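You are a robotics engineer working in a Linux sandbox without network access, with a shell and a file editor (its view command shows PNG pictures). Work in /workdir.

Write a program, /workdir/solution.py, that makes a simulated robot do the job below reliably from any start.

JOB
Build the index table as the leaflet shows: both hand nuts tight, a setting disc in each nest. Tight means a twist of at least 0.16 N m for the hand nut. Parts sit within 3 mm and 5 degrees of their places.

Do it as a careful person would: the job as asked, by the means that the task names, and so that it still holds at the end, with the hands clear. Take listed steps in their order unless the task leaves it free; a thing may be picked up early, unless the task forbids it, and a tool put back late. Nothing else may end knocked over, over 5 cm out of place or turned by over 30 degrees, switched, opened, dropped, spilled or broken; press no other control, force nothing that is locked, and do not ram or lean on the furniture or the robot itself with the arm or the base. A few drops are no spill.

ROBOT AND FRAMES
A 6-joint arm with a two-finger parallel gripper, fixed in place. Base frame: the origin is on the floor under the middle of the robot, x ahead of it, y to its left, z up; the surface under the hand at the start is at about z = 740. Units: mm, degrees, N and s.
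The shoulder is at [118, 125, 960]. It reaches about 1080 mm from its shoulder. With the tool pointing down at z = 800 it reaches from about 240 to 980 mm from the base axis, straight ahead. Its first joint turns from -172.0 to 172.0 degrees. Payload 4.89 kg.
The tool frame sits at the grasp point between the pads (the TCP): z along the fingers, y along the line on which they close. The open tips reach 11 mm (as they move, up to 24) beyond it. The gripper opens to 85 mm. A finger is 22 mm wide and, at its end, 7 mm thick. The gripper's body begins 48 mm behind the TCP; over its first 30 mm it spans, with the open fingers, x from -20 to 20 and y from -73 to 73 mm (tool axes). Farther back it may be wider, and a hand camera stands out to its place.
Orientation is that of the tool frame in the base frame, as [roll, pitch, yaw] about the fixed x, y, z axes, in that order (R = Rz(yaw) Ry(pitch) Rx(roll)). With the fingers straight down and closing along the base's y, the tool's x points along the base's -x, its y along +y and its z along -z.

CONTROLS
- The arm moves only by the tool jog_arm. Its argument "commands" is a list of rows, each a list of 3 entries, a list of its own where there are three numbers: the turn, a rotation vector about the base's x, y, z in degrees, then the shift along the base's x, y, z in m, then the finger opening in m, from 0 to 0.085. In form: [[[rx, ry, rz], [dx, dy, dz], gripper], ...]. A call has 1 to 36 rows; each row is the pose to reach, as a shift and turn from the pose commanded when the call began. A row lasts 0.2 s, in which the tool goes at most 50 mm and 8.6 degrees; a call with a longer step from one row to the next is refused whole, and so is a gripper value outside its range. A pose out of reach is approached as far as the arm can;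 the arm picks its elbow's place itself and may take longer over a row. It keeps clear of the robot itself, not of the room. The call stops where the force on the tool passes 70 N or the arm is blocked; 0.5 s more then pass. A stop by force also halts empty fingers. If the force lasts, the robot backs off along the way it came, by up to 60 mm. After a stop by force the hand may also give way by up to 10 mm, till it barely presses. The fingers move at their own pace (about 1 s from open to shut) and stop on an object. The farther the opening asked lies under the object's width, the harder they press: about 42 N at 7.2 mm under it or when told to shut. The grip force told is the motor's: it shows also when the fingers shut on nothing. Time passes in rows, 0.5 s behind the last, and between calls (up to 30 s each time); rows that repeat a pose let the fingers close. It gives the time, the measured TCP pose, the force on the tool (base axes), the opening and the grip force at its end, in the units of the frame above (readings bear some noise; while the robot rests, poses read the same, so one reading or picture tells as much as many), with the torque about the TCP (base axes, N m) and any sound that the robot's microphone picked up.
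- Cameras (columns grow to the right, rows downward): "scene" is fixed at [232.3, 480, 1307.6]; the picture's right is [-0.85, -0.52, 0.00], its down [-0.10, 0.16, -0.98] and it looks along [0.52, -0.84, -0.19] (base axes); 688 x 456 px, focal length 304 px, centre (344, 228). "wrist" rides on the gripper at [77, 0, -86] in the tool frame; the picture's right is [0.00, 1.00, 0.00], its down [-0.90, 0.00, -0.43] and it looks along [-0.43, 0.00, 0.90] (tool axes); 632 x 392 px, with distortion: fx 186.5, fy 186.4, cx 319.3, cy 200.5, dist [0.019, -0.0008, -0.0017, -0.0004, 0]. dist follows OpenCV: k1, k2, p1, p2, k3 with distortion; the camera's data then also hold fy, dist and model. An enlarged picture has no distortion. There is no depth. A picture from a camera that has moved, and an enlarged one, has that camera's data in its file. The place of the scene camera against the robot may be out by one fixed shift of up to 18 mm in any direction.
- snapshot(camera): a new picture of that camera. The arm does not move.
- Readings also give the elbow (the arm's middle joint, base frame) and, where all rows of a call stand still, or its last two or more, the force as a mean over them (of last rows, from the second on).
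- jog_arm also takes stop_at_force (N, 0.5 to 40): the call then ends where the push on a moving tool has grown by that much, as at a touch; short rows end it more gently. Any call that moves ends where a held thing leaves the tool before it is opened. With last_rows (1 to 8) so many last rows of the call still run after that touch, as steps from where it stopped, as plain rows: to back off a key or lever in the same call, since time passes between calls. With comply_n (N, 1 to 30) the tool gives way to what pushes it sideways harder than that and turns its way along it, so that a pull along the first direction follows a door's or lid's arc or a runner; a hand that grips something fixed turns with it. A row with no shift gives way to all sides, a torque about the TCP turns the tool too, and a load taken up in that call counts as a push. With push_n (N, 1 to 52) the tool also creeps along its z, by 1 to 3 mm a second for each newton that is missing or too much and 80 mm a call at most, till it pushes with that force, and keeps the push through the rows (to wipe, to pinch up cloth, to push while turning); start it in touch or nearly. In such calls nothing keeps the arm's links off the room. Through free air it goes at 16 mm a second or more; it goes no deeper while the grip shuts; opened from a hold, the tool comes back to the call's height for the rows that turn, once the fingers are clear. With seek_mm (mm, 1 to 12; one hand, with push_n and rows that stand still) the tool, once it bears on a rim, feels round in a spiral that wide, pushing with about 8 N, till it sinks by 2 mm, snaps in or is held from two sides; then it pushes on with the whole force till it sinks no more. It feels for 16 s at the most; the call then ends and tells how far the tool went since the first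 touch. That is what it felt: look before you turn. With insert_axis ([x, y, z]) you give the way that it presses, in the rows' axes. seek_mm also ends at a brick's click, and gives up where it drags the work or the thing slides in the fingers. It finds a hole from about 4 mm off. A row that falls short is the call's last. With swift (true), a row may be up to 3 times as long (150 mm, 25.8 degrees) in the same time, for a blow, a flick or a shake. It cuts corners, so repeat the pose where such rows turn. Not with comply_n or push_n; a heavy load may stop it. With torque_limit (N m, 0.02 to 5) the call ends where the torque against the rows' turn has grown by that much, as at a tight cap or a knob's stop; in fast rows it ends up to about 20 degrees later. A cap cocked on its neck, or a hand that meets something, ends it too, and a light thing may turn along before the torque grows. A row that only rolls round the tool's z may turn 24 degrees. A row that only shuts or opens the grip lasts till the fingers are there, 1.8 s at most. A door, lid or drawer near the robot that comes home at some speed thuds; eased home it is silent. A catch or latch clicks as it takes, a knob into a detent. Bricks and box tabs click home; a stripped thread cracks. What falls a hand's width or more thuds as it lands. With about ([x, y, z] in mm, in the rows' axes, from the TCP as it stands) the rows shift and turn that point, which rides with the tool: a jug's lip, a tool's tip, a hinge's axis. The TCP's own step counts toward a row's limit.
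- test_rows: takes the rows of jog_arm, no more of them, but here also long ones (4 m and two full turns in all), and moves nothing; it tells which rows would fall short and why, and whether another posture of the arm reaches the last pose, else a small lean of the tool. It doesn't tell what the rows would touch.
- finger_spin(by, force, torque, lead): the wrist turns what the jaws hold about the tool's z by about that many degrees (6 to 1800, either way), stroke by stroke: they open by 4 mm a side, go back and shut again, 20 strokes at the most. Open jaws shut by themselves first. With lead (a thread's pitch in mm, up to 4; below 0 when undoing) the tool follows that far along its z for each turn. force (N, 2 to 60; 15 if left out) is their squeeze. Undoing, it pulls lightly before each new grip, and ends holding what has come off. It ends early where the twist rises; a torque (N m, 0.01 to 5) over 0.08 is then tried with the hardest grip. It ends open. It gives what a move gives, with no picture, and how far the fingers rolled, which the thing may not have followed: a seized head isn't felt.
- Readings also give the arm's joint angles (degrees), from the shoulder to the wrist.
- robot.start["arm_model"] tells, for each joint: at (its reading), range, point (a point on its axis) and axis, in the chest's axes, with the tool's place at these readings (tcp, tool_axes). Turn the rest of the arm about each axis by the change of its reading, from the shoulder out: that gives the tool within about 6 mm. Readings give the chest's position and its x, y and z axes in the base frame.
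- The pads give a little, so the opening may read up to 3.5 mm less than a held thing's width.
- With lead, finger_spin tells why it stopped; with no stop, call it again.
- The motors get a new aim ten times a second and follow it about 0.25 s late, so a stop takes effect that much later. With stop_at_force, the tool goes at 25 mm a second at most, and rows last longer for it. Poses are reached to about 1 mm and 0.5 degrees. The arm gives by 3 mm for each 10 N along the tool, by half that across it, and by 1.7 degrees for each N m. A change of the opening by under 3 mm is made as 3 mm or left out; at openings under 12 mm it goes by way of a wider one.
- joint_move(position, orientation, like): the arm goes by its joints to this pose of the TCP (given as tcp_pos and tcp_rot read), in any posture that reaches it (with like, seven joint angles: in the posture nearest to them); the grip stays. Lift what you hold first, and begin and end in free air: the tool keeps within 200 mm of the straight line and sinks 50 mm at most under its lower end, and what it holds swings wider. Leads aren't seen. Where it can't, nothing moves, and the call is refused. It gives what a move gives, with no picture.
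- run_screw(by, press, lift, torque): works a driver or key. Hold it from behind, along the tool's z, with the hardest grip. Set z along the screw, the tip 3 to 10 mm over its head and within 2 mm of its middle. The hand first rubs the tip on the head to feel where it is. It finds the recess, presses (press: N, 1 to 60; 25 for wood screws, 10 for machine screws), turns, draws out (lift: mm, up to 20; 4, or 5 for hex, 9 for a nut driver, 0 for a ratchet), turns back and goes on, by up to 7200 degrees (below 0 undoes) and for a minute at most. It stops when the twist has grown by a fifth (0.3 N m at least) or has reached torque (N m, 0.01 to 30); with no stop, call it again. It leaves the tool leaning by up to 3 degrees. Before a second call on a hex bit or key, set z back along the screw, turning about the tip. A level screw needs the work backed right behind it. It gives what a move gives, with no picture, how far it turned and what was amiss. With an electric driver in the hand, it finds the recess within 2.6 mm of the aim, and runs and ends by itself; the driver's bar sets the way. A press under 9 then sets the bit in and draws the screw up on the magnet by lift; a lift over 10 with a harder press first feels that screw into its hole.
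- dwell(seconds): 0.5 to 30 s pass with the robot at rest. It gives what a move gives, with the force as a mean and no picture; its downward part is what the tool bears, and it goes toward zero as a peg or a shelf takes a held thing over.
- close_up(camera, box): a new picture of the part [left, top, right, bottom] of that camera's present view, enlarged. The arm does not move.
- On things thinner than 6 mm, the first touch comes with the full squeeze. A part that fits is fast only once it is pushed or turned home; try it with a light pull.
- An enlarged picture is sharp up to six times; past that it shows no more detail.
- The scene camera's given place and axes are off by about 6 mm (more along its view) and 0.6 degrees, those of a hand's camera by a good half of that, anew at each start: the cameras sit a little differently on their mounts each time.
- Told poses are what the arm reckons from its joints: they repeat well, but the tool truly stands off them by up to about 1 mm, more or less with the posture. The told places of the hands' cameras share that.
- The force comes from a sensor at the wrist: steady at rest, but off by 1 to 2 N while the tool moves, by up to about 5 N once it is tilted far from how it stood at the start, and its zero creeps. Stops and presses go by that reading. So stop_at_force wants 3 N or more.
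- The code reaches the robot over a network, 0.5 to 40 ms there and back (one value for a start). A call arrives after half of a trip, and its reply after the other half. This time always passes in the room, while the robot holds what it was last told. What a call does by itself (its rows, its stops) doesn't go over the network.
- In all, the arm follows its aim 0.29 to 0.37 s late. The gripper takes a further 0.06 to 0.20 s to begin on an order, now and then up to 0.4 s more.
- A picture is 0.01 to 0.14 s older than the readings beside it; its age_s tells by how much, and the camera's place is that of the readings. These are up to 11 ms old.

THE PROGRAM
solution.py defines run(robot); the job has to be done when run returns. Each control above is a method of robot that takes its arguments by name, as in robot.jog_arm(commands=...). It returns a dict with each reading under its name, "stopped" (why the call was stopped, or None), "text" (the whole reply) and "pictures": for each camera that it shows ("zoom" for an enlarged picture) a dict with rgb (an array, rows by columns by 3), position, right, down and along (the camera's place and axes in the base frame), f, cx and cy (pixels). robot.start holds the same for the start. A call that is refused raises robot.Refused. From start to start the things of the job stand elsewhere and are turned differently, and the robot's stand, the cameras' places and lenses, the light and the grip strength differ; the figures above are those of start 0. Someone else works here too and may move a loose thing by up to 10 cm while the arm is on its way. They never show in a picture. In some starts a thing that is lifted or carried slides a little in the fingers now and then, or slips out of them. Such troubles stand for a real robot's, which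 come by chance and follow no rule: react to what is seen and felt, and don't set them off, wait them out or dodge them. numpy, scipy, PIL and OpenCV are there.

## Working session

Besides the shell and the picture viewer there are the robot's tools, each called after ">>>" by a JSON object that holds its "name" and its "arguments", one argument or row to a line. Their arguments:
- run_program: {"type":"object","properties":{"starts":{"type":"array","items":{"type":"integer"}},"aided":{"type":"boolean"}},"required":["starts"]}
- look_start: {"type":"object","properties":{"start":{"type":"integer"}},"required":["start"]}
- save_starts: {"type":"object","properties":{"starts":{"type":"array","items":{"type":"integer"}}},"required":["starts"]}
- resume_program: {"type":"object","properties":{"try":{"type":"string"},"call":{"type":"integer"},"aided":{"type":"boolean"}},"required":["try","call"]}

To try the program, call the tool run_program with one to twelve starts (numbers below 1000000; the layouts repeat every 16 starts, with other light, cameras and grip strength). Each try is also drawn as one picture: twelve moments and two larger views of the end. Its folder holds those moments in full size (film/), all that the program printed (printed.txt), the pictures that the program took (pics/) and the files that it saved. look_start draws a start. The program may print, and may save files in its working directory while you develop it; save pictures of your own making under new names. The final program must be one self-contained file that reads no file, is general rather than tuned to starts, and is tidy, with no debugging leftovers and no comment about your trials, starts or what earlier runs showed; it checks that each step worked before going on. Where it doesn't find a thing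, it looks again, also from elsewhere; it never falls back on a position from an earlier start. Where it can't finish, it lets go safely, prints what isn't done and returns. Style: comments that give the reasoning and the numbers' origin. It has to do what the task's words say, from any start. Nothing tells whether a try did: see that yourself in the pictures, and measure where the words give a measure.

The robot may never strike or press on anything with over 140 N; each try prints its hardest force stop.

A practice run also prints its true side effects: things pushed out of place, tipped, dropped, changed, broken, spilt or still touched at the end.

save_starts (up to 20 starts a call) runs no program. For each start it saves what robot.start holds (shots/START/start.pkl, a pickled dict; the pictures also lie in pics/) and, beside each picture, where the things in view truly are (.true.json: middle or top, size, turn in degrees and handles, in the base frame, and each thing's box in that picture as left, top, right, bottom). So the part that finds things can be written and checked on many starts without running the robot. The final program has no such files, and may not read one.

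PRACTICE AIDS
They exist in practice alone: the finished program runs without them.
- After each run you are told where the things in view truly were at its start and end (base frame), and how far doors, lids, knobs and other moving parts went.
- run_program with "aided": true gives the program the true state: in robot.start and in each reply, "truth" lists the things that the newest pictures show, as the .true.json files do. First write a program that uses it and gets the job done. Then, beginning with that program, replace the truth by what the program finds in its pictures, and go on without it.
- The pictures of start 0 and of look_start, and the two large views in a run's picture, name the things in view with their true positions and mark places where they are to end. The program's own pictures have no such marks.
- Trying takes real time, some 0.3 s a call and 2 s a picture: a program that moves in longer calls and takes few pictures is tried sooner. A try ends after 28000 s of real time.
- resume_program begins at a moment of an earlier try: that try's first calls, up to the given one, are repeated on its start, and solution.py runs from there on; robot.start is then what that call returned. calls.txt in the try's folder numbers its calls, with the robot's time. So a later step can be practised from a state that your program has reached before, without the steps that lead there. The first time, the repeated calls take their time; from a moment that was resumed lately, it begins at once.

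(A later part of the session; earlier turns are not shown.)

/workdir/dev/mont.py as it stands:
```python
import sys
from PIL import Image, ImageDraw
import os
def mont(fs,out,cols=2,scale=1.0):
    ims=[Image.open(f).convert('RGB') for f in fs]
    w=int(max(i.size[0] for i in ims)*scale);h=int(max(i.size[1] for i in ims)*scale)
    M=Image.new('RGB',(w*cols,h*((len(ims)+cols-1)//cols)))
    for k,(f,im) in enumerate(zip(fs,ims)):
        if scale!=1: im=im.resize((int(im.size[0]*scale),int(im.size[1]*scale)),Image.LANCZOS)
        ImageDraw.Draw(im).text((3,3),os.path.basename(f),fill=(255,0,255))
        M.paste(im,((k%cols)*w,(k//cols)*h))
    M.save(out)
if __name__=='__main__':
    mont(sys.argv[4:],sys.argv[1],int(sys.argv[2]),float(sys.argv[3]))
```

View /workdir/pics/a.png

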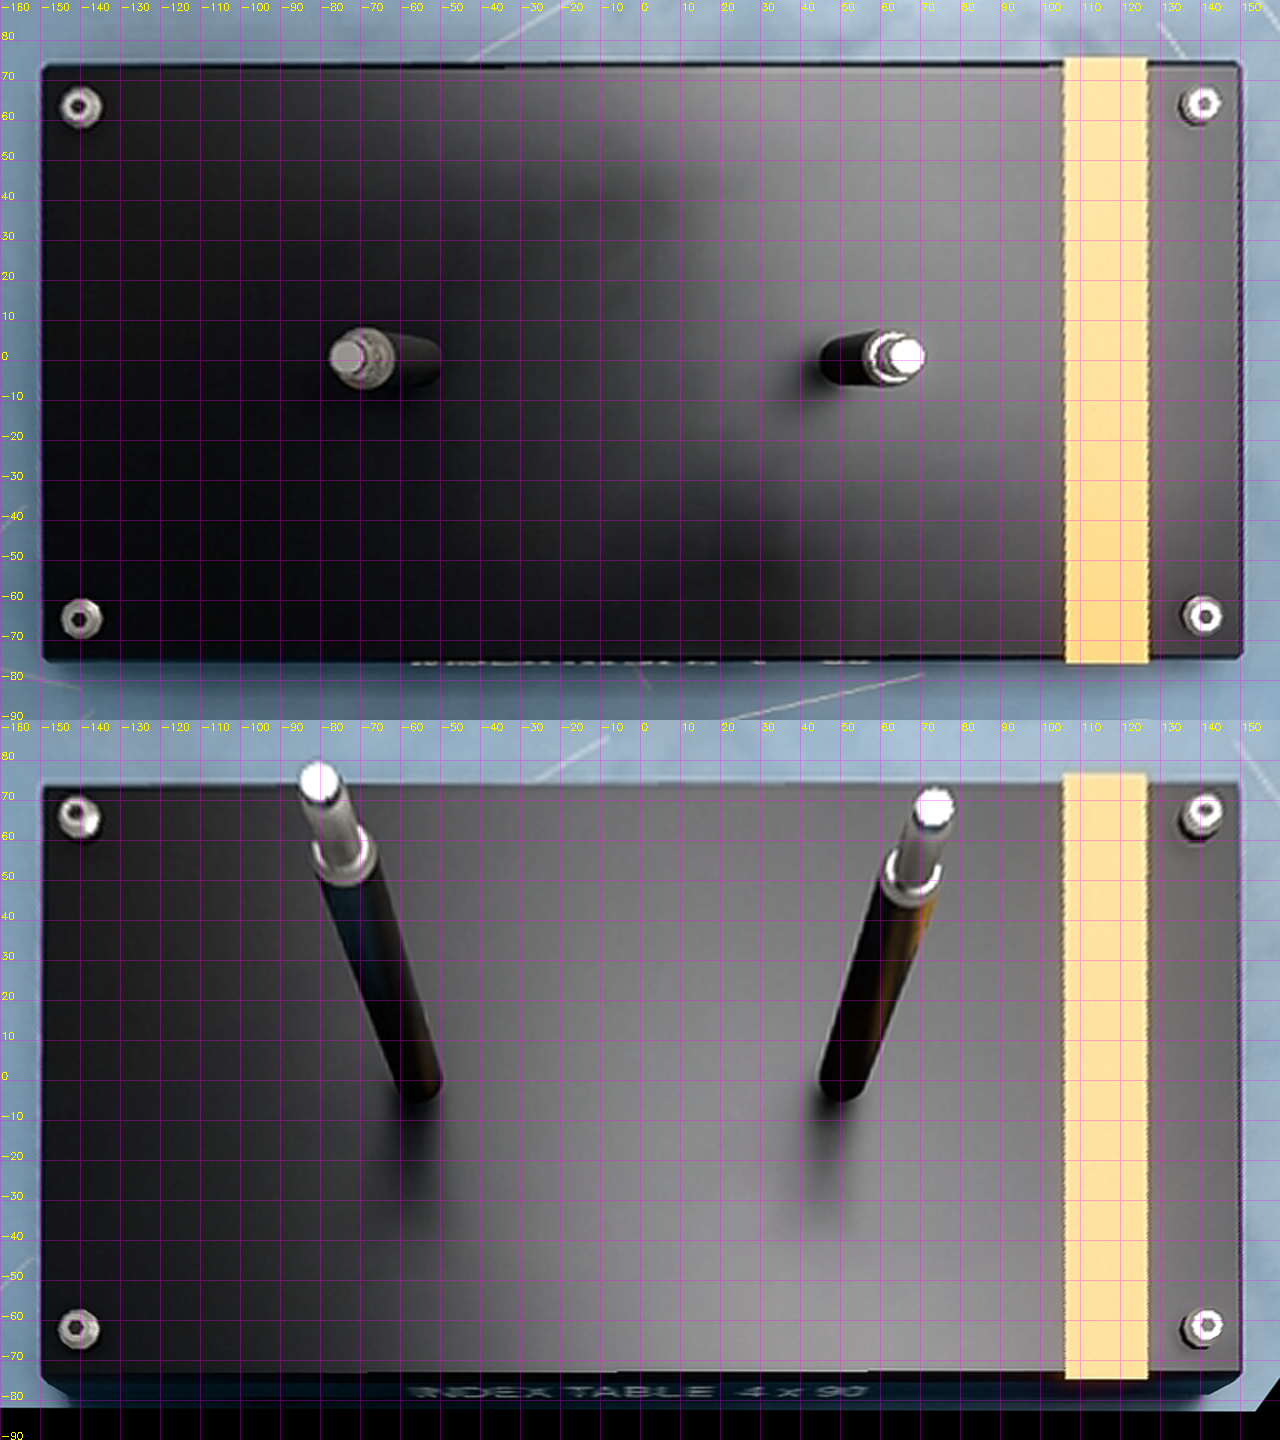

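```bash
cd /workdir && cat > dev/mv2.py <<'EOF'
import numpy as np
from scipy.spatial.transform import Rotation as Rot
def Rof(r): return Rot.from_euler('xyz', r['tcp_rot'], degrees=True).as_matrix()
def down(yaw, tilt=0.0):
    a=np.radians(yaw); x=np.array([np.cos(a),np.sin(a),0]); z=np.array([0,0,-1.0]); y=np.cross(z,x)
    return np.c_[x,y,z]@Rot.from_euler('y',tilt,degrees=True).as_matrix()
def tip(w): return 11+(np.sqrt(57.15**2-(37.2-(85-w)/2)**2)-43.3)*13/13.6
class Arm:
    def __init__(s,robot):
        s.robot=robot; s.r=robot.start; s.grip=0.085; s.sync()
    def sync(s): s.cp=s.p; s.cR=s.R
    @property
    def p(s): return np.array(s.r['tcp_pos'])
    @property
    def R(s): return Rof(s.r)
    def log(s,tag):
        r=s.r; print('%-8s t=%5.1f p=%s dp=%s dr=%s F=%s T=%s w=%.1f g=%.0f %s'%(tag,r['time_s'],r['tcp_pos'],np.round(s.p-s.cp,1),np.round(Rot.from_matrix(s.R@s.cR.T).as_rotvec(degrees=True),1),r['contact_force'],r['wrist_torque'],r['gripper_width'],r['grasp_force'],(r['stopped'] or '')[:40]),
          [l for l in r['text'].split('\n') if not l.startswith(('time_s','tcp_','contact_f','wrist_t','gripper_w','grasp_f','joint','elbow','chest','stopped'))])
    def go(s,p=None,R=None,grip=None,step=40,astep=8,hold=1,tag='',**kw):
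        if grip is not None: s.grip=grip/1000
        R=s.cR if R is None else R
        p=s.cp if p is None else np.array(p,float)
        d=p-s.cp; rv=Rot.from_matrix(R@s.cR.T).as_rotvec(degrees=True)
        n=int(max(1,np.ceil(np.linalg.norm(d)/step),np.ceil(np.linalg.norm(rv)/astep)))
        rows=[[list(rv*i/n),list(d*i/n/1000),s.grip] for i in range(1,n+1)]
        rows+=[rows[-1]]*hold
        s.r=s.robot.jog_arm(commands=rows,**kw)
        if s.r['stopped'] and np.linalg.norm(d)>1:
            f=(s.p-s.cp)@d/(d@d); s.cp=s.cp+f*d; s.cR=Rot.from_rotvec(rv*f,degrees=True).as_matrix()@s.cR
        elif s.r['stopped']: s.sync()
        else: s.cp=p; s.cR=R
        if tag: s.log(tag)
        if 'push_n' in kw or 'comply_n' in kw: s.cp=s.p
        return s.r
def zoom(robot,cam,pic,P,half):
    c=np.array([pic['right'],pic['down'],pic['along']])@(np.array(P)-pic['position'])
    u=c[0]/c[2]*pic['f']+pic['cx']; v=c[1]/c[2]*pic['f']+pic['cy']
    return robot.close_up(camera=cam,box=[u-half,v-half*0.62,u+half,v+half*0.62])
EOF
cat dev/mv2.py > solution.py; cat >> solution.py <<'EOF'
T=740.5
S=[608.43,-459.9]; D=[533.94,-534.09]; BY=-135.1
def pick(a,xy,yaw,w,tipz):
    z=T+tipz+tip(w)
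    a.go(list(a.cp[:2])+[900]); a.go(xy+[900],down(yaw),grip=min(85,w+20))
    a.go(xy+[z+12],tag='pre'); a.go(xy+[z],stop_at_force=6,step=5,tag='down')
    a.go(grip=0,hold=0,tag='grip')
    a.go(xy+[900],hold=3,tag='lift')
    return z-T
def put(a,xy,yaw,off,ztop,zseat,w,f=8,release=True):
    a.go(xy+[900],down(yaw),tag='over')
    a.go(xy+[T+ztop+off+5],tag='pre')
    a.go(xy+[T+zseat+off],stop_at_force=f,step=4,tag='ins'); print('   foot at',a.p[2]-off-T)
    if release:
        a.go(grip=w+12,hold=0,tag='rel'); a.go(xy+[900])
def run(robot):
    a=Arm(robot); sc=robot.start['pictures']['scene']
    def see(): zoom(robot,'scene',sc,[570,-497,790],58)
    o=pick(a,[525.7,-370.2],135,26,2); put(a,S,135,o,97,27,26)
    o=pick(a,[418.6,-468],135,26,2); put(a,D,135,o,92,22,26); see()
    o=pick(a,[285.7,-659.15],135,34,18); put(a,D,135+BY+130,o,92,24,34); see()
    o=pick(a,[420.05,-814.33],135,34,11); put(a,S,135+BY+38+90,o,97,30,34); see()
    o=pick(a,[619.04,-663.43],135,40,6); put(a,D,135,o,92,56,40,f=4,release=False); see()
    for k in range(1,13):
        a.go(R=down(135+8*k),tag='turn',push_n=3)
    see()
EOF
```

```text
(no output)
```

>>> {"name": "run_program", "arguments": {
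  "starts": [0]
}}

```text
start 0: the program ran to its end; ended at 110 s after 70 calls; force stops 0; side effects: it pulley is still touched; picture: runs/008_start0/film.png
truly, at the start (base frame, mm): bed plate middle [569.0, -499.0, 788.0], turned -135.0 degrees; short bush middle [418.0, -468.0, 745.0], turned -4.0 degrees; tall bush middle [525.0, -370.0, 748.0], turned 145.0 degrees; driver wheel middle [278.0, -668.0, 759.0], turned -130.0 degrees; star wheel middle [420.0, -814.0, 755.0], turned -38.0 degrees; toothed pulley middle [619.0, -663.0, 750.0], turned -164.0 degrees; dial plate middle [714.0, -206.0, 753.0], turned -17.0 degrees; disc nest middle [924.0, -320.0, 748.0], turned -65.0 degrees; setting disc middle [179.0, -769.0, 746.0], turned 38.0 degrees; disc nest middle [909.0, -84.0, 748.0], turned -22.0 degrees; setting disc middle [461.0, -954.0, 746.0], turned 161.0 degrees; disc nest middle [949.0, -184.0, 748.0], turned -151.0 degrees; setting disc middle [205.0, -879.0, 746.0], turned -129.0 degrees; disc nest middle [937.0, -499.0, 748.0], turned -10.0 degrees; setting disc middle [361.0, -943.0, 746.0], turned 30.0 degrees; hand nut middle [459.0, -420.0, 750.0], turned 65.0 degrees
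truly, at the end (base frame, mm): 
[0.1, 0.1, 0.0] T=[-0.01, 0.02, 0.0] w=60.5 g=0  []
grip     t= 87.9 p=[619.1, -663.0, 769.0] dp=[0.1 0.4 0.1] dr=[ 0.   0.3 -0.2] F=[0.4, 0.1, 2.8] T=[0.01, 0.06, 0.0] w=40.1 g=41  ['mean force: [0.05, 0.27, 1.56]']
lift     t= 89.9 p=[619.3, -663.1, 899.4] dp=[ 0.3  0.3 -0.6] dr=[ 0.1  0.2 -0.2] F=[0.1, 0.4, -0.8] T=[-0.06, 0.01, -0.01] w=40.1 g=41  ['mean force: [-0.03, 0.4, -0.53]']
over     t= 91.6 p=[533.9, -534.0, 899.7] dp=[-0.   0.1 -0.3] dr=[ 0.1  0.2 -0.2] F=[0.0, 0.3, -0.4] T=[-0.04, -0.01, 0.0] w=40.1 g=40  []
pre      t= 92.7 p=[533.9, -533.6, 865.0] dp=[-0.   0.5 -0.9] dr=[ 0.1  0.2 -0.2] F=[0.0, 0.3, -0.4] T=[-0.06, 0.01, -0.02] w=40.1 g=41  []
ins      t= 95.7 p=[534.2, -533.8, 825.1] dp=[0.3 0.3 0.2] dr=[ 0.   0.1 -0.2] F=[0.1, 0.3, 0.7] T=[-0.09, 0.0, 0.01] w=40.1 g=41  []
   foot at 56.199096232187344
turn     t= 97.0 p=[534.2, -533.8, 825.1] dp=[0.3 0.3 0.2] dr=[-0.1  0.2  0. ] F=[-0.3, 0.4, 3.1] T=[-0.05, 0.02, -0.02] w=40.1 g=41  []
turn     t= 98.1 p=[534.2, -533.9, 825.1] dp=[ 0.  -0.1  0. ] dr=[-0.1  0.2  0. ] F=[-0.2, 0.3, 3.1] T=[-0.05, 0.04, -0.01] w=40.1 g=41  []
turn     t= 99.3 p=[534.1, -533.7, 825.1] dp=[-0.1  0.2  0. ] dr=[-0.1  0.3  0.1] F=[-0.3, 0.8, 2.8] T=[-0.06, 0.02, 0.0] w=40.1 g=41  []
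turn     t=100.4 p=[533.6, -533.6, 824.1] dp=[-0.5  0.1 -1. ] dr=[-0.1  0.3  0. ] F=[-1.0, -0.2, 0.2] T=[-0.05, 0.02, 0.01] w=40.1 g=40  []
turn     t=101.6 p=[533.8, -533.7, 822.9] dp=[ 0.2 -0.1 -1.2] dr=[-0.1  0.1 -0.2] F=[-0.8, -0.2, 2.9] T=[-0.04, 0.0, -0.13] w=40.1 g=41  []
turn     t=102.7 p=[533.8, -533.7, 822.4] dp=[ 0.   0.  -0.5] dr=[-0.1  0.1 -0.3] F=[-0.1, 0.0, 1.6] T=[-0.06, -0.04, -0.11] w=40.1 g=40  []
turn     t=104.0 p=[534.0, -533.7, 822.0] dp=[ 0.2  0.  -0.4] dr=[-0.2  0.1 -0.2] F=[0.2, 0.0, 0.8] T=[-0.02, 0.0, -0.11] w=40.1 g=41  []
turn     t=105.2 p=[534.0, -533.8, 821.2] dp=[ 0.  -0.1 -0.8] dr=[-0.2 -0.1 -0.1] F=[0.3, -0.1, 1.3] T=[-0.05, 0.01, -0.1] w=40.1 g=41  []
turn     t=106.3 p=[534.0, -533.8, 820.8] dp=[ 0.   0.  -0.4] dr=[-0.2 -0.1 -0.3] F=[0.2, 0.0, 1.7] T=[-0.05, -0.01, -0.1] w=40.1 g=41  []
turn     t=107.5 p=[534.0, -533.8, 820.0] dp=[ 0.   0.  -0.8] dr=[-0.2 -0.1 -0.2] F=[0.1, 0.3, 2.2] T=[-0.06, 0.01, -0.1] w=40.1 g=41  []
turn     t=108.6 p=[533.9, -533.7, 819.5] dp=[-0.1  0.1 -0.5] dr=[-0.1 -0.1 -0.3] F=[0.1, 0.3, 1.0] T=[-0.1, 0.05, -0.09] w=40.1 g=41  []
turn     t=109.7 p=[533.8, -533.7, 819.1] dp=[-0.1  0.  -0.4] dr=[-0.1 -0.2 -0.2] F=[-0.1, 0.5, 2.8] T=[-0.04, 0.0, -0.15] w=40.1 g=41  []
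```

```bash
cd /workdir && head -42 runs/008_start0/printed.txt | cut -c1-190; F=($(ls runs/008_start0/pics/*zoom.png)); python3 dev/mont.py pics/a.png 2 1 ${F[0]} ${F[2]} ${F[3]} ${F[4]}
```

```text
pre      t=  5.8 p=[525.6, -369.5, 778.0] dp=[-0.1  0.7 -0.2] dr=[-0.1  0.1  0.3] F=[0.1, 0.1, 0.2] T=[-0.02, 0.02, 0.01] w=46.3 g=0  []
down     t=  7.2 p=[525.5, -369.5, 766.0] dp=[-0.2  0.7 -0.2] dr=[-0.1  0.1  0.3] F=[0.4, 0.1, 0.0] T=[-0.01, 0.06, 0.0] w=46.3 g=0  []
grip     t=  9.4 p=[525.5, -369.5, 766.1] dp=[-0.2  0.7 -0.1] dr=[-0.1  0.1 -0.1] F=[0.3, 0.2, 0.2] T=[-0.02, 0.04, 0.0] w=25.7 g=42  ['mean force: [0.21, 0.23, 0.24]']
lift     t= 11.4 p=[525.4, -369.8, 900.1] dp=[-0.3  0.4  0.1] dr=[-0.1  0.1 -0.1] F=[0.0, 0.1, -0.6] T=[-0.01, 0.03, -0.02] w=25.7 g=42  ['mean force: [-0.24, 0.19, -0.15]']
over     t= 13.1 p=[608.3, -459.5, 900.1] dp=[-0.1  0.4  0.1] dr=[-0.1  0.1 -0.1] F=[0.0, 0.2, 0.0] T=[-0.03, 0.03, -0.01] w=25.7 g=41  []
pre      t= 14.1 p=[608.5, -459.4, 868.1] dp=[ 0.1  0.5 -0.1] dr=[-0.1  0.1 -0.1] F=[-0.4, -0.2, 0.0] T=[0.02, -0.04, -0.01] w=25.7 g=42  []
ins      t= 18.8 p=[608.0, -459.6, 793.5] dp=[-0.4  0.3  0.3] dr=[-0.1  0.1 -0.1] F=[0.3, 0.2, 0.1] T=[-0.03, 0.06, 0.0] w=25.7 g=42  []
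   foot at 27.25913814627677
rel      t= 20.3 p=[608.0, -459.6, 793.5] dp=[-0.4  0.3  0.3] dr=[-0.1  0.1 -0.1] F=[0.2, 0.0, 0.1] T=[-0.01, 0.04, 0.01] w=38.4 g=0  ['mean force: [0.16, 0.1, 0.06]']
pre      t= 26.3 p=[418.7, -467.5, 778.0] dp=[ 0.1  0.5 -0.2] dr=[-0.1  0.1 -0.1] F=[0.0, 0.3, 0.2] T=[-0.04, 0.01, 0.0] w=46.3 g=0  []
down     t= 27.8 p=[418.7, -467.7, 766.0] dp=[ 0.1  0.3 -0.2] dr=[-0.1  0.1 -0.1] F=[-0.2, -0.1, 0.2] T=[0.03, -0.02, 0.01] w=46.3 g=0  []
grip     t= 29.2 p=[418.7, -467.7, 766.0] dp=[ 0.1  0.3 -0.2] dr=[-0.1  0.1 -0.1] F=[0.2, -0.2, 0.2] T=[0.02, 0.03, 0.0] w=24.7 g=42  ['mean force: [0.05, -0.08, 0.25]']
lift     t= 31.0 p=[418.6, -467.5, 900.0] dp=[0.  0.5 0. ] dr=[-0.1  0.1 -0.1] F=[0.2, 0.2, -0.2] T=[-0.03, 0.03, -0.01] w=0.0 g=15 stopped in row 7: the held thing left th ['mean force: [0.
over     t= 32.7 p=[534.3, -532.9, 900.2] dp=[0.4 1.2 0.2] dr=[ 0.   0.1 -0.1] F=[-0.1, 0.6, 0.2] T=[-0.09, 0.0, 0.0] w=0.0 g=34  []
pre      t= 33.8 p=[534.0, -533.6, 863.1] dp=[ 0.1  0.5 -0.1] dr=[-0.1  0.1 -0.1] F=[0.1, 0.4, -0.1] T=[-0.07, 0.01, 0.0] w=0.0 g=34  []
ins      t= 35.2 p=[533.9, -533.5, 856.0] dp=[-0.   0.6  0. ] dr=[-0.1  0.1 -0.1] F=[0.4, 0.0, 1.1] T=[-0.06, 0.06, -0.01] w=0.0 g=34 stopped in row 5: the force on the tool  []
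   foot at 89.75913814627677
rel      t= 36.9 p=[533.9, -533.5, 856.0] dp=[-0.   0.6  0. ] dr=[-0.1  0.1 -0.1] F=[0.3, 0.2, 0.2] T=[-0.05, 0.05, -0.01] w=37.9 g=0  ['mean force: [0.21, 0.21, 0.41]']
pre      t= 42.9 p=[285.7, -659.2, 792.5] dp=[ 0.  -0.1 -1.1] dr=[-0.1  0.1 -0.1] F=[0.3, 0.3, -0.1] T=[-0.05, 0.05, -0.01] w=54.0 g=0  []
down     t= 44.4 p=[285.5, -659.1, 781.5] dp=[-0.2  0.  -0.1] dr=[-0.1  0.1 -0.1] F=[-0.2, 0.4, 0.3] T=[-0.05, -0.02, 0.0] w=54.0 g=0  []
grip     t= 45.9 p=[285.5, -659.1, 781.4] dp=[-0.2  0.  -0.2] dr=[-0.1  0.1 -0.1] F=[-0.2, -0.3, 0.1] T=[0.03, -0.09, -0.02] w=33.6 g=42  ['mean force: [-0.06, 0.42, 0.33]']
lift     t= 47.7 p=[285.7, -658.7, 899.7] dp=[ 0.   0.4 -0.3] dr=[-0.1  0.1 -0.1] F=[0.1, 0.4, -5.0] T=[-0.08, 0.02, -0.03] w=33.6 g=42  ['mean force: [0.07, 0.68, -4.52]']
over     t= 50.0 p=[533.8, -534.1, 899.6] dp=[-0.1 -0.  -0.4] dr=[0.2 0.3 0.2] F=[-0.1, 0.2, -4.5] T=[-0.05, 0.0, -0.01] w=33.6 g=42  []
pre      t= 51.0 p=[534.2, -533.9, 878.0] dp=[ 0.3  0.2 -0.6] dr=[0.2 0.3 0.2] F=[0.0, 0.4, -4.4] T=[-0.08, 0.02, 0.0] w=33.6 g=42  []
ins      t= 55.7 p=[534.0, -533.9, 804.8] dp=[ 0.1  0.2 -0.8] dr=[0.2 0.3 0.2] F=[0.0, 0.4, -4.5] T=[-0.07, 0.01, 0.0] w=33.6 g=42  []
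   foot at 23.21808364970343
rel      t= 56.8 p=[534.0, -533.9, 804.9] dp=[ 0.1  0.2 -0.7] dr=[0.1 0.2 0.2] F=[0.3, 0.2, 0.5] T=[-0.04, 0.05, 0.0] w=46.1 g=0  ['mean force: [0.12, 0.37, -0.86]']
pre      t= 63.2 p=[420.1, -814.0, 786.5] dp=[ 0.1  0.3 -0.1] dr=[-0.   0.1  0.1] F=[0.0, 0.2, 0.0] T=[-0.04, 0.01, 0.0] w=54.0 g=0  []
down     t= 64.7 p=[420.0, -813.9, 774.3] dp=[-0.1  0.4 -0.3] dr=[-0.   0.1  0.1] F=[0.0, 0.4, 0.3] T=[-0.05, -0.01, 0.0] w=54.0 g=0  []
grip     t= 66.1 p=[420.0, -813.9, 774.4] dp=[-0.1  0.4 -0.2] dr=[-0.   0.1  0.1] F=[-0.4, 0.4, -0.1] T=[-0.14, 0.07, -0.02] w=33.1 g=42  ['mean force: [-0.24, 0.44, 0.23]']
lift     t= 68.2 p=[419.7, -813.4, 899.1] dp=[-0.4  0.9 -0.9] dr=[-0.   0.1  0.1] F=[-0.1, 0.3, -2.4] T=[-0.05, -0.01, -0.02] w=33.1 g=42  ['mean force: [-0.11, 0.58, -2.0]']
over     t= 71.2 p=[609.0, -459.4, 899.5] dp=[ 0.6  0.5 -0.5] dr=[-0.1  0.1  0.1] F=[-0.1, 0.2, -2.2] T=[-0.03, -0.01, -0.01] w=33.1 g=42  []
pre      t= 72.3 p=[608.8, -459.8, 876.1] dp=[ 0.4  0.1 -0.5] dr=[-0.1  0.1  0.1] F=[-0.1, 0.3, -2.2] T=[-0.04, -0.02, 0.01] w=33.1 g=42  []
ins      t= 76.8 p=[608.2, -460.0, 807.3] dp=[-0.2 -0.1  2.7] dr=[-0.1  0.1  0.1] F=[-1.2, 1.0, 3.9] T=[0.04, 0.01, -0.01] w=33.1 g=42  []
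   foot at 32.71808364970343
rel      t= 78.2 p=[608.1, -459.9, 807.4] dp=[-0.3  0.   2.8] dr=[-0.1  0.1  0.1] F=[-0.2, 0.2, 0.0] T=[-0.04, -0.03, 0.0] w=46.8 g=0  ['mean force: [-0.08, 0.01, -0.4]']
pre      t= 84.3 p=[619.0, -662.9, 780.1] dp=[-0.   0.5 -0.8] dr=[ 0.1  0.2 -0.2] F=[0.1, 0.0, 0.1] T=[-0.02, 0.0, 0.01] w=60.5 g=0  []
down     t= 85.8 p=[619.1, -663.0, 768.8] dp=[ 0.1  0.4 -0.1] dr=[ 0.1  0.2 -0.2] F=[0.1, 0.1, 0.0] T=[-0.01, 0.02, 0.0] w=60.5 g=0  []
grip     t= 87.9 p=[619.1, -663.0, 769.0] dp=[0.1 0.4 0.1] dr=[ 0.   0.3 -0.2] F=[0.4, 0.1, 2.8] T=[0.01, 0.06, 0.0] w=40.1 g=41  ['mean force: [0.05, 0.27, 1.56]']
lift     t= 89.9 p=[619.3, -663.1, 899.4] dp=[ 0.3  0.3 -0.6] dr=[ 0.1  0.2 -0.2] F=[0.1, 0.4, -0.8] T=[-0.06, 0.01, -0.01] w=40.1 g=41  ['mean force: [-0.03, 0.4, -0.53]']
over     t= 91.6 p=[533.9, -534.0, 899.7] dp=[-0.   0.1 -0.3] dr=[ 0.1  0.2 -0.2] F=[0.0, 0.3, -0.4] T=[-0.04, -0.01, 0.0] w=40.1 g=40  []
pre      t= 92.7 p=[533.9, -533.6, 865.0] dp=[-0.   0.5 -0.9] dr=[ 0.1  0.2 -0.2] F=[0.0, 0.3, -0.4] T=[-0.06, 0.01, -0.02] w=40.1 g=41  []
```

View /workdir/pics/a.png

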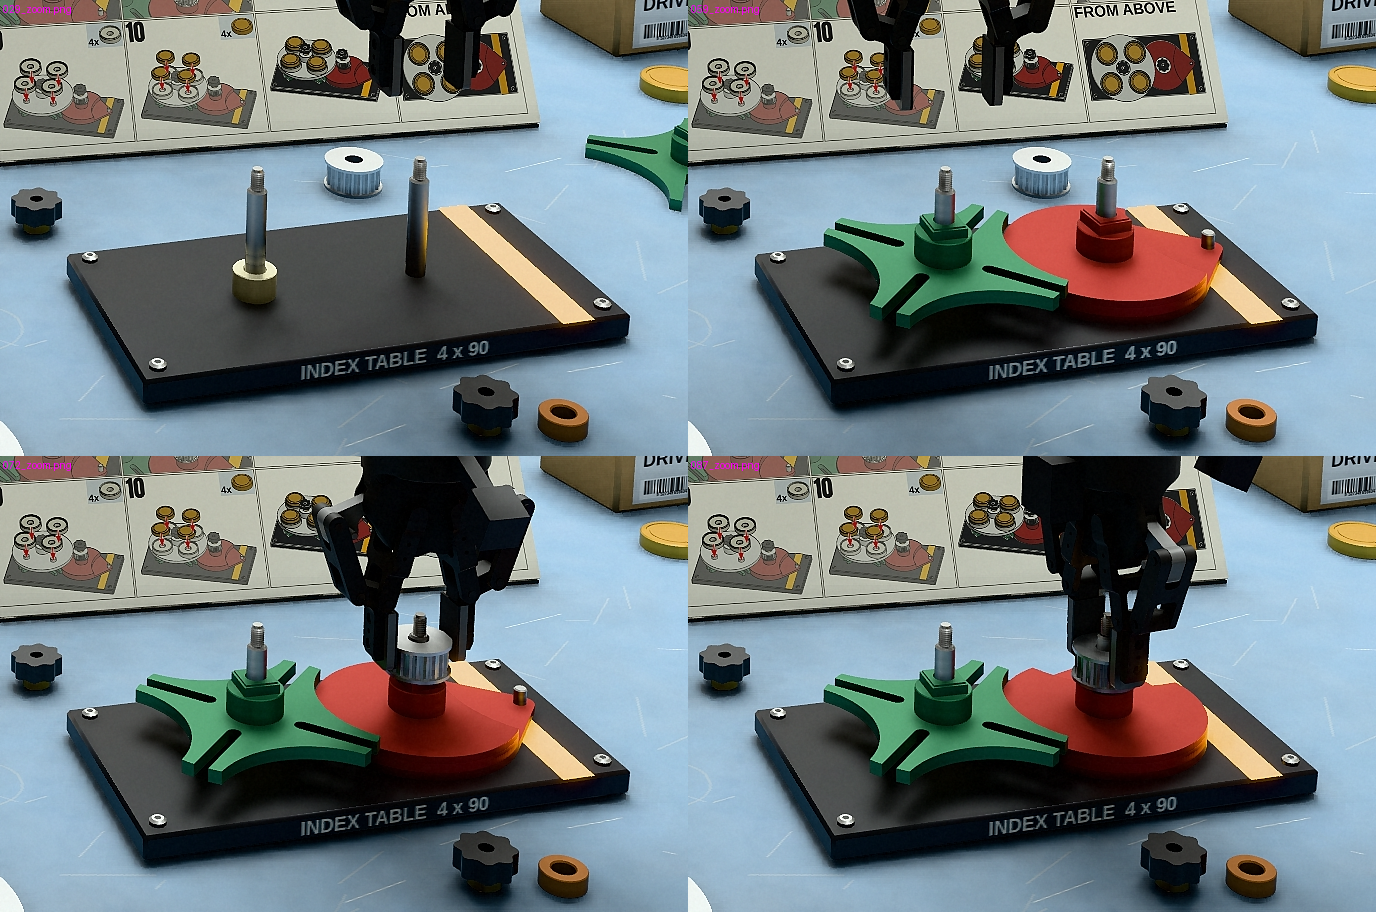

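```bash
cd /workdir && cat dev/mv2.py > solution.py; cat >> solution.py <<'EOF'
T=740.5
def run(robot):
    a=Arm(robot); sc=robot.start['pictures']['scene']
    for w in (0,26,46,70,85):
        a.go([600,-330,790],down(135),grip=w,hold=4)
        a.go([600,-330,740],stop_at_force=4,step=2,tag='touch'); print('tip',w,a.p[2]-T,tip(w))
    xy=[418.6,-468]; a.go([600,-330,900])
    for tipz in (0.5,2,1,3,2,4,0):
        z=T+tipz+tip(26)
        a.go(xy+[830],down(135),grip=46)
        a.go(xy+[z+12]); a.go(xy+[z],stop_at_force=6,step=5)
        a.go(grip=0,hold=0,tag='grip %s'%tipz)
        a.go(xy+[z+5],hold=3,tag='lift')
        if tipz in (0.5,2): zoom(robot,'scene',sc,xy+[760],57)
        a.go(xy+[z+40],hold=3,tag='lift')
        a.go(xy+[z+5]); a.go(xy+[z],stop_at_force=6,step=2)
        a.go(grip=46)
EOF
```

```text
(no output)
```

>>> {"name": "run_program", "arguments": {
  "starts": [0]
}}

```text
start 0: the program ran to its end; ended at 119 s after 77 calls; force stops 0; side effects: none; picture: runs/009_start0/film.png
truly, at the start (base frame, mm): bed plate middle [569.0, -499.0, 788.0], turned -135.0 degrees; short bush middle [418.0, -468.0, 745.0], turned -4.0 degrees; tall bush middle [525.0, -370.0, 748.0], turned 145.0 degrees; driver wheel middle [278.0, -668.0, 759.0], turned -130.0 degrees; star wheel middle [420.0, -814.0, 755.0], turned -38.0 degrees; toothed pulley middle [619.0, -663.0, 750.0], turned -164.0 degrees; dial plate middle [714.0, -206.0, 753.0], turned -17.0 degrees; disc nest middle [924.0, -320.0, 748.0], turned -65.0 degrees; setting disc middle [179.0, -769.0, 746.0], turned 38.0 degrees; disc nest middle [909.0, -84.0, 748.0], turned -22.0 degrees; setting disc middle [461.0, -954.0, 746.0], turned 161.0 degrees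; disc nest middle [949.0, -184.0, 748.0], turned -151.0 degrees; setting disc middle [205.0, -879.0, 746.0], turned -129.0 degrees; disc nest middle [937.0, -499.0, 748.0], turned -10.0 degrees; setting disc middle [361.0, -943.0, 746.0], turned 30.0 degrees; hand nut middle [459.0, -420.0, 750.0], turned 65.0 degrees
truly, at the end (base frame, mm): bed plate middle [569.0, -499.0, 788.0], turned -135.0 degrees; short bush middle [419.0, -468.0, 745.0], turned -9.0 degrees; tall bush middle [525.0, -370.0, 748.0], turned 145.0 degrees; driver wheel middle [278.0, -668.0, 759.0], turned -130.0 degrees; star wheel middle [420.0, -814.0, 755.0], turned -38.0 degrees; toothed pulley middle [619.0, -663.0, 750.0], turned -164.0 degrees; dial plate middle [714.0, -206.0, 753.0], turned -17.0 degrees; disc nest middle [924.0, -320.0, 748.0], turned -65.0 degrees; disc nest middle [909.0, -84.0, 748.0], turned -22.0 degrees; disc nest middle [949.0, -184.0, 748.0], turned -151.0 degrees; disc nest middle [937.0, -499.0, 748.0], turned -10.0 degrees; setting disc middle [361.0, -943.0, 746.0], turned 30.0 degrees; hand nut middle [459.0, -420.0, 750.0], turned 65.0 degrees; hand nut middle [777.0, -494.0, 750.0], turned -157.0 degrees; leaflet middle [754.0, -765.0, 873.0], turned -139.0 degrees
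.2] dr=[-0.1 -0.1  0. ] F=[-0.1, 0.3, 0.3] T=[-0.04, 0.01, 0.01] w=24.7 g=42  ['mean force: [0.01, 0.39, 0.34]']
lift     t= 64.5 p=[418.4, -468.2, 769.8] dp=[-0.2 -0.2 -0.4] dr=[-0.1 -0.1  0. ] F=[-0.3, 0.2, -0.5] T=[-0.04, -0.05, 0.0] w=24.7 g=42  ['mean force: [-0.15, 0.27, -0.42]']
lift     t= 65.9 p=[418.2, -467.8, 805.2] dp=[-0.4  0.2 -0. ] dr=[-0.  0. -0.] F=[-0.1, 0.4, -0.5] T=[-0.07, 0.0, -0.02] w=24.7 g=42  ['mean force: [-0.09, 0.57, -0.33]']
grip 3   t= 75.3 p=[418.1, -467.8, 767.0] dp=[-0.5  0.2 -0.2] dr=[-0.  0. -0.] F=[-0.2, 0.2, 0.2] T=[-0.03, -0.01, -0.01] w=24.7 g=41  ['mean force: [-0.05, 0.18, 0.21]']
lift     t= 76.8 p=[417.9, -467.7, 772.2] dp=[-0.7  0.3 -0. ] dr=[-0.  0. -0.] F=[0.0, 0.5, -0.7] T=[-0.08, 0.0, -0.02] w=24.7 g=42  ['mean force: [-0.11, 0.41, -0.5]']
lift     t= 78.3 p=[418.1, -467.7, 807.4] dp=[-0.5  0.3  0.2] dr=[-0.  0. -0.] F=[0.2, 0.3, -0.7] T=[-0.04, 0.03, 0.0] w=24.7 g=41  ['mean force: [-0.18, 0.47, -0.44]']
grip 2   t= 87.7 p=[418.3, -468.3, 766.4] dp=[-0.3 -0.3  0.2] dr=[-0.  0. -0.] F=[-0.2, 0.1, 0.1] T=[-0.04, -0.01, 0.0] w=24.7 g=42  ['mean force: [0.0, 0.04, 0.05]']
lift     t= 89.2 p=[418.3, -468.0, 771.4] dp=[-0.3  0.   0.2] dr=[-0.  0. -0.] F=[-0.1, 0.2, -0.7] T=[-0.04, 0.0, -0.02] w=24.7 g=42  ['mean force: [-0.01, 0.26, -0.55]']
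lift     t= 90.6 p=[418.2, -467.9, 806.2] dp=[-0.4  0.1 -0. ] dr=[-0.  0. -0.] F=[0.1, 0.5, -0.8] T=[-0.07, 0.02, -0.02] w=24.7 g=41  ['mean force: [0.08, 0.6, -0.55]']
grip 4   t=100.0 p=[418.6, -467.4, 768.1] dp=[ 0.   0.6 -0.1] dr=[-0.  0. -0.] F=[0.0, 0.1, 0.1] T=[-0.01, 0.0, 0.0] w=24.7 g=42  ['mean force: [0.06, 0.14, 0.16]']
lift     t=101.5 p=[418.6, -467.6, 773.0] dp=[ 0.   0.4 -0.2] dr=[-0.  0. -0.] F=[0.0, 0.2, -0.7] T=[-0.03, -0.01, -0.01] w=24.7 g=42  ['mean force: [-0.11, 0.34, -0.79]']
lift     t=103.0 p=[418.5, -467.4, 808.4] dp=[-0.1  0.6  0.2] dr=[ 0.1 -0.1 -0. ] F=[-0.1, 0.4, -0.8] T=[-0.04, -0.02, -0.01] w=24.7 g=42  ['mean force: [-0.06, 0.57, -0.35]']
grip 0   t=112.4 p=[418.5, -467.9, 764.0] dp=[-0.1  0.1 -0.2] dr=[-0.  0. -0.] F=[0.1, 0.5, 0.2] T=[-0.07, 0.03, 0.0] w=24.7 g=42  ['mean force: [0.13, 0.47, 0.24]']
lift     t=113.8 p=[418.7, -467.9, 769.1] dp=[ 0.1  0.1 -0.1] dr=[ 0.1 -0.1 -0. ] F=[0.1, 0.1, -0.6] T=[-0.04, 0.01, -0.01] w=24.7 g=42  ['mean force: [0.09, 0.31, -0.56]']
lift     t=115.3 p=[418.3, -467.3, 804.2] dp=[-0.3  0.7 -0. ] dr=[ 0.1 -0.1 -0. ] F=[0.1, 0.1, -0.7] T=[-0.03, 0.03, -0.01] w=24.7 g=42  ['mean force: [-0.09, 0.32, -0.42]']
```

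```bash
cd /workdir && cat $(ls -d runs/* | tail -1)/printed.txt | cut -c1-170
```

```text
touch    t=  7.0 p=[599.9, -329.9, 764.0] dp=[-0.1  0.1  0. ] dr=[-0.1 -0.1  0. ] F=[0.2, -0.2, 0.6] T=[0.0, 0.01, 0.02] w=0.0 g=33 stopped in row 15: the force on the to
tip 0 23.5 24.003548744457717
touch    t= 12.3 p=[600.1, -329.9, 763.8] dp=[0.1 0.1 0. ] dr=[-0.1 -0.1  0. ] F=[0.5, -0.1, 0.6] T=[0.0, 0.05, 0.0] w=25.9 g=0 stopped in row 16: the force on the tool [
tip 26 23.299999999999955 23.740861853723235
touch    t= 17.8 p=[599.8, -329.3, 761.7] dp=[-0.2  0.7  0. ] dr=[-0.1 -0.1  0. ] F=[0.1, 0.1, 0.4] T=[-0.02, -0.01, 0.0] w=46.1 g=0 stopped in row 17: the force on the t
tip 46 21.200000000000045 21.55291391077247
touch    t= 23.9 p=[600.3, -330.0, 756.5] dp=[0.3 0.  0. ] dr=[-0.1 -0.1  0. ] F=[0.3, 0.5, 0.7] T=[-0.06, 0.04, 0.0] w=70.1 g=1 stopped in row 19: the force on the tool 
tip 70 16.0 16.282736659704952
touch    t= 30.4 p=[599.9, -329.2, 750.9] dp=[-0.1  0.8  0. ] dr=[-0.  0. -0.] F=[-0.1, 0.5, 0.7] T=[-0.09, 0.01, -0.01] w=85.2 g=0 stopped in row 22: the force on the to
tip 85 10.399999999999977 11.081517419261315
grip 0.5 t= 38.3 p=[418.5, -468.1, 764.9] dp=[-0.1 -0.1  0.2] dr=[-0.1 -0.1  0. ] F=[-0.1, 0.2, 0.2] T=[-0.01, -0.02, 0.0] w=24.7 g=42  ['mean force: [-0.04, 0.29, 0.25]'
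lift     t= 39.8 p=[418.7, -468.0, 770.0] dp=[0.1 0.  0.3] dr=[-0.1 -0.1  0. ] F=[0.1, 0.3, -0.5] T=[-0.05, 0.01, -0.02] w=24.7 g=42  ['mean force: [0.09, 0.25, -0.56]']
lift     t= 41.2 p=[418.5, -467.7, 805.1] dp=[-0.1  0.3  0.4] dr=[-0.1 -0.1  0. ] F=[0.1, -0.1, -0.8] T=[-0.01, 0.02, -0.01] w=24.7 g=42  ['mean force: [-0.02, 0.28, -0.4
grip 2   t= 50.7 p=[418.1, -467.6, 766.7] dp=[-0.5  0.4  0.5] dr=[-0.1 -0.1  0. ] F=[0.1, 0.1, 0.4] T=[-0.04, 0.03, 0.0] w=24.7 g=41  ['mean force: [0.13, 0.04, 0.23]']
lift     t= 52.1 p=[418.1, -467.5, 771.5] dp=[-0.5  0.5  0.3] dr=[-0.1 -0.1  0. ] F=[0.3, 0.1, -0.7] T=[-0.03, 0.05, 0.0] w=24.7 g=42  ['mean force: [0.24, 0.3, -0.58]']
lift     t= 53.6 p=[418.4, -467.9, 806.1] dp=[-0.2  0.1 -0.1] dr=[-0.1 -0.1  0. ] F=[0.0, 0.1, -0.7] T=[-0.03, 0.01, -0.02] w=24.7 g=42  ['mean force: [0.0, 0.61, -0.41]'
grip 1   t= 63.0 p=[418.3, -468.2, 765.0] dp=[-0.3 -0.2 -0.2] dr=[-0.1 -0.1  0. ] F=[-0.1, 0.3, 0.3] T=[-0.04, 0.01, 0.01] w=24.7 g=42  ['mean force: [0.01, 0.39, 0.34]']
lift     t= 64.5 p=[418.4, -468.2, 769.8] dp=[-0.2 -0.2 -0.4] dr=[-0.1 -0.1  0. ] F=[-0.3, 0.2, -0.5] T=[-0.04, -0.05, 0.0] w=24.7 g=42  ['mean force: [-0.15, 0.27, -0.42
lift     t= 65.9 p=[418.2, -467.8, 805.2] dp=[-0.4  0.2 -0. ] dr=[-0.  0. -0.] F=[-0.1, 0.4, -0.5] T=[-0.07, 0.0, -0.02] w=24.7 g=42  ['mean force: [-0.09, 0.57, -0.33]']
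grip 3   t= 75.3 p=[418.1, -467.8, 767.0] dp=[-0.5  0.2 -0.2] dr=[-0.  0. -0.] F=[-0.2, 0.2, 0.2] T=[-0.03, -0.01, -0.01] w=24.7 g=41  ['mean force: [-0.05, 0.18, 0.21]']
lift     t= 76.8 p=[417.9, -467.7, 772.2] dp=[-0.7  0.3 -0. ] dr=[-0.  0. -0.] F=[0.0, 0.5, -0.7] T=[-0.08, 0.0, -0.02] w=24.7 g=42  ['mean force: [-0.11, 0.41, -0.5]']
lift     t= 78.3 p=[418.1, -467.7, 807.4] dp=[-0.5  0.3  0.2] dr=[-0.  0. -0.] F=[0.2, 0.3, -0.7] T=[-0.04, 0.03, 0.0] w=24.7 g=41  ['mean force: [-0.18, 0.47, -0.44]']
grip 2   t= 87.7 p=[418.3, -468.3, 766.4] dp=[-0.3 -0.3  0.2] dr=[-0.  0. -0.] F=[-0.2, 0.1, 0.1] T=[-0.04, -0.01, 0.0] w=24.7 g=42  ['mean force: [0.0, 0.04, 0.05]']
lift     t= 89.2 p=[418.3, -468.0, 771.4] dp=[-0.3  0.   0.2] dr=[-0.  0. -0.] F=[-0.1, 0.2, -0.7] T=[-0.04, 0.0, -0.02] w=24.7 g=42  ['mean force: [-0.01, 0.26, -0.55]']
lift     t= 90.6 p=[418.2, -467.9, 806.2] dp=[-0.4  0.1 -0. ] dr=[-0.  0. -0.] F=[0.1, 0.5, -0.8] T=[-0.07, 0.02, -0.02] w=24.7 g=41  ['mean force: [0.08, 0.6, -0.55]']
grip 4   t=100.0 p=[418.6, -467.4, 768.1] dp=[ 0.   0.6 -0.1] dr=[-0.  0. -0.] F=[0.0, 0.1, 0.1] T=[-0.01, 0.0, 0.0] w=24.7 g=42  ['mean force: [0.06, 0.14, 0.16]']
lift     t=101.5 p=[418.6, -467.6, 773.0] dp=[ 0.   0.4 -0.2] dr=[-0.  0. -0.] F=[0.0, 0.2, -0.7] T=[-0.03, -0.01, -0.01] w=24.7 g=42  ['mean force: [-0.11, 0.34, -0.79]'
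lift     t=103.0 p=[418.5, -467.4, 808.4] dp=[-0.1  0.6  0.2] dr=[ 0.1 -0.1 -0. ] F=[-0.1, 0.4, -0.8] T=[-0.04, -0.02, -0.01] w=24.7 g=42  ['mean force: [-0.06, 0.57, -0.
grip 0   t=112.4 p=[418.5, -467.9, 764.0] dp=[-0.1  0.1 -0.2] dr=[-0.  0. -0.] F=[0.1, 0.5, 0.2] T=[-0.07, 0.03, 0.0] w=24.7 g=42  ['mean force: [0.13, 0.47, 0.24]']
lift     t=113.8 p=[418.7, -467.9, 769.1] dp=[ 0.1  0.1 -0.1] dr=[ 0.1 -0.1 -0. ] F=[0.1, 0.1, -0.6] T=[-0.04, 0.01, -0.01] w=24.7 g=42  ['mean force: [0.09, 0.31, -0.56]
lift     t=115.3 p=[418.3, -467.3, 804.2] dp=[-0.3  0.7 -0. ] dr=[ 0.1 -0.1 -0. ] F=[0.1, 0.1, -0.7] T=[-0.03, 0.03, -0.01] w=24.7 g=42  ['mean force: [-0.09, 0.32, -0.42
```

```bash
cd /workdir && cat dev/mv2.py > solution.py; cat >> solution.py <<'EOF'
T=740.3
S=[608.43,-459.9]; D=[533.94,-534.09]; BY=-135.1
def pick(a,xy,yaw,w,tipz):
  for k in range(3):
    z=T+tipz+tip(w)
    a.go(list(a.cp[:2])+[900]); a.go(xy+[900],down(yaw),grip=min(85,w+20))
    a.go(xy+[z+12]); a.go(xy+[z],stop_at_force=6,step=5)
    a.go(grip=0,hold=0,tag='grip')
    a.go(xy+[900],hold=3,tag='lift')
    if a.r['gripper_width']>w-5: return z-T
def put(a,xy,yaw,off,ztop,zseat,w,f=8,release=True):
    a.go(xy+[900],down(yaw))
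    a.go(xy+[T+ztop+off+5],tag='pre')
    a.go(xy+[T+zseat+off],stop_at_force=f,step=4,tag='ins'); print('   foot at',a.p[2]-off-T)
    if release:
        a.go(grip=w+12,hold=0,tag='rel'); a.go(xy+[900])
def run(robot):
    a=Arm(robot); sc=robot.start['pictures']['scene']
    def see(): zoom(robot,'scene',sc,[570,-497,790],58)
    o=pick(a,[525.7,-370.2],135,26,2); put(a,S,135,o,97,20,26,f=5)
    o=pick(a,[418.6,-468],135,26,2); put(a,D,135,o,92,15,26,f=5); see()
    o=pick(a,[285.7,-659.15],135,34,18); put(a,D,135+BY+130,o,92,22,34)
    o=pick(a,[420.05,-814.33],135,34,11); put(a,S,135+BY+38+90,o,97,28,34); see()
    o=pick(a,[619.04,-663.43],135,40,6); put(a,D,135,o,92,54,40,f=4,release=False); see()
    for k in range(1,13):
        a.go(R=down(135-8*k),tag='turn',push_n=3)
    see()
EOF
```

```text
(no output)
```

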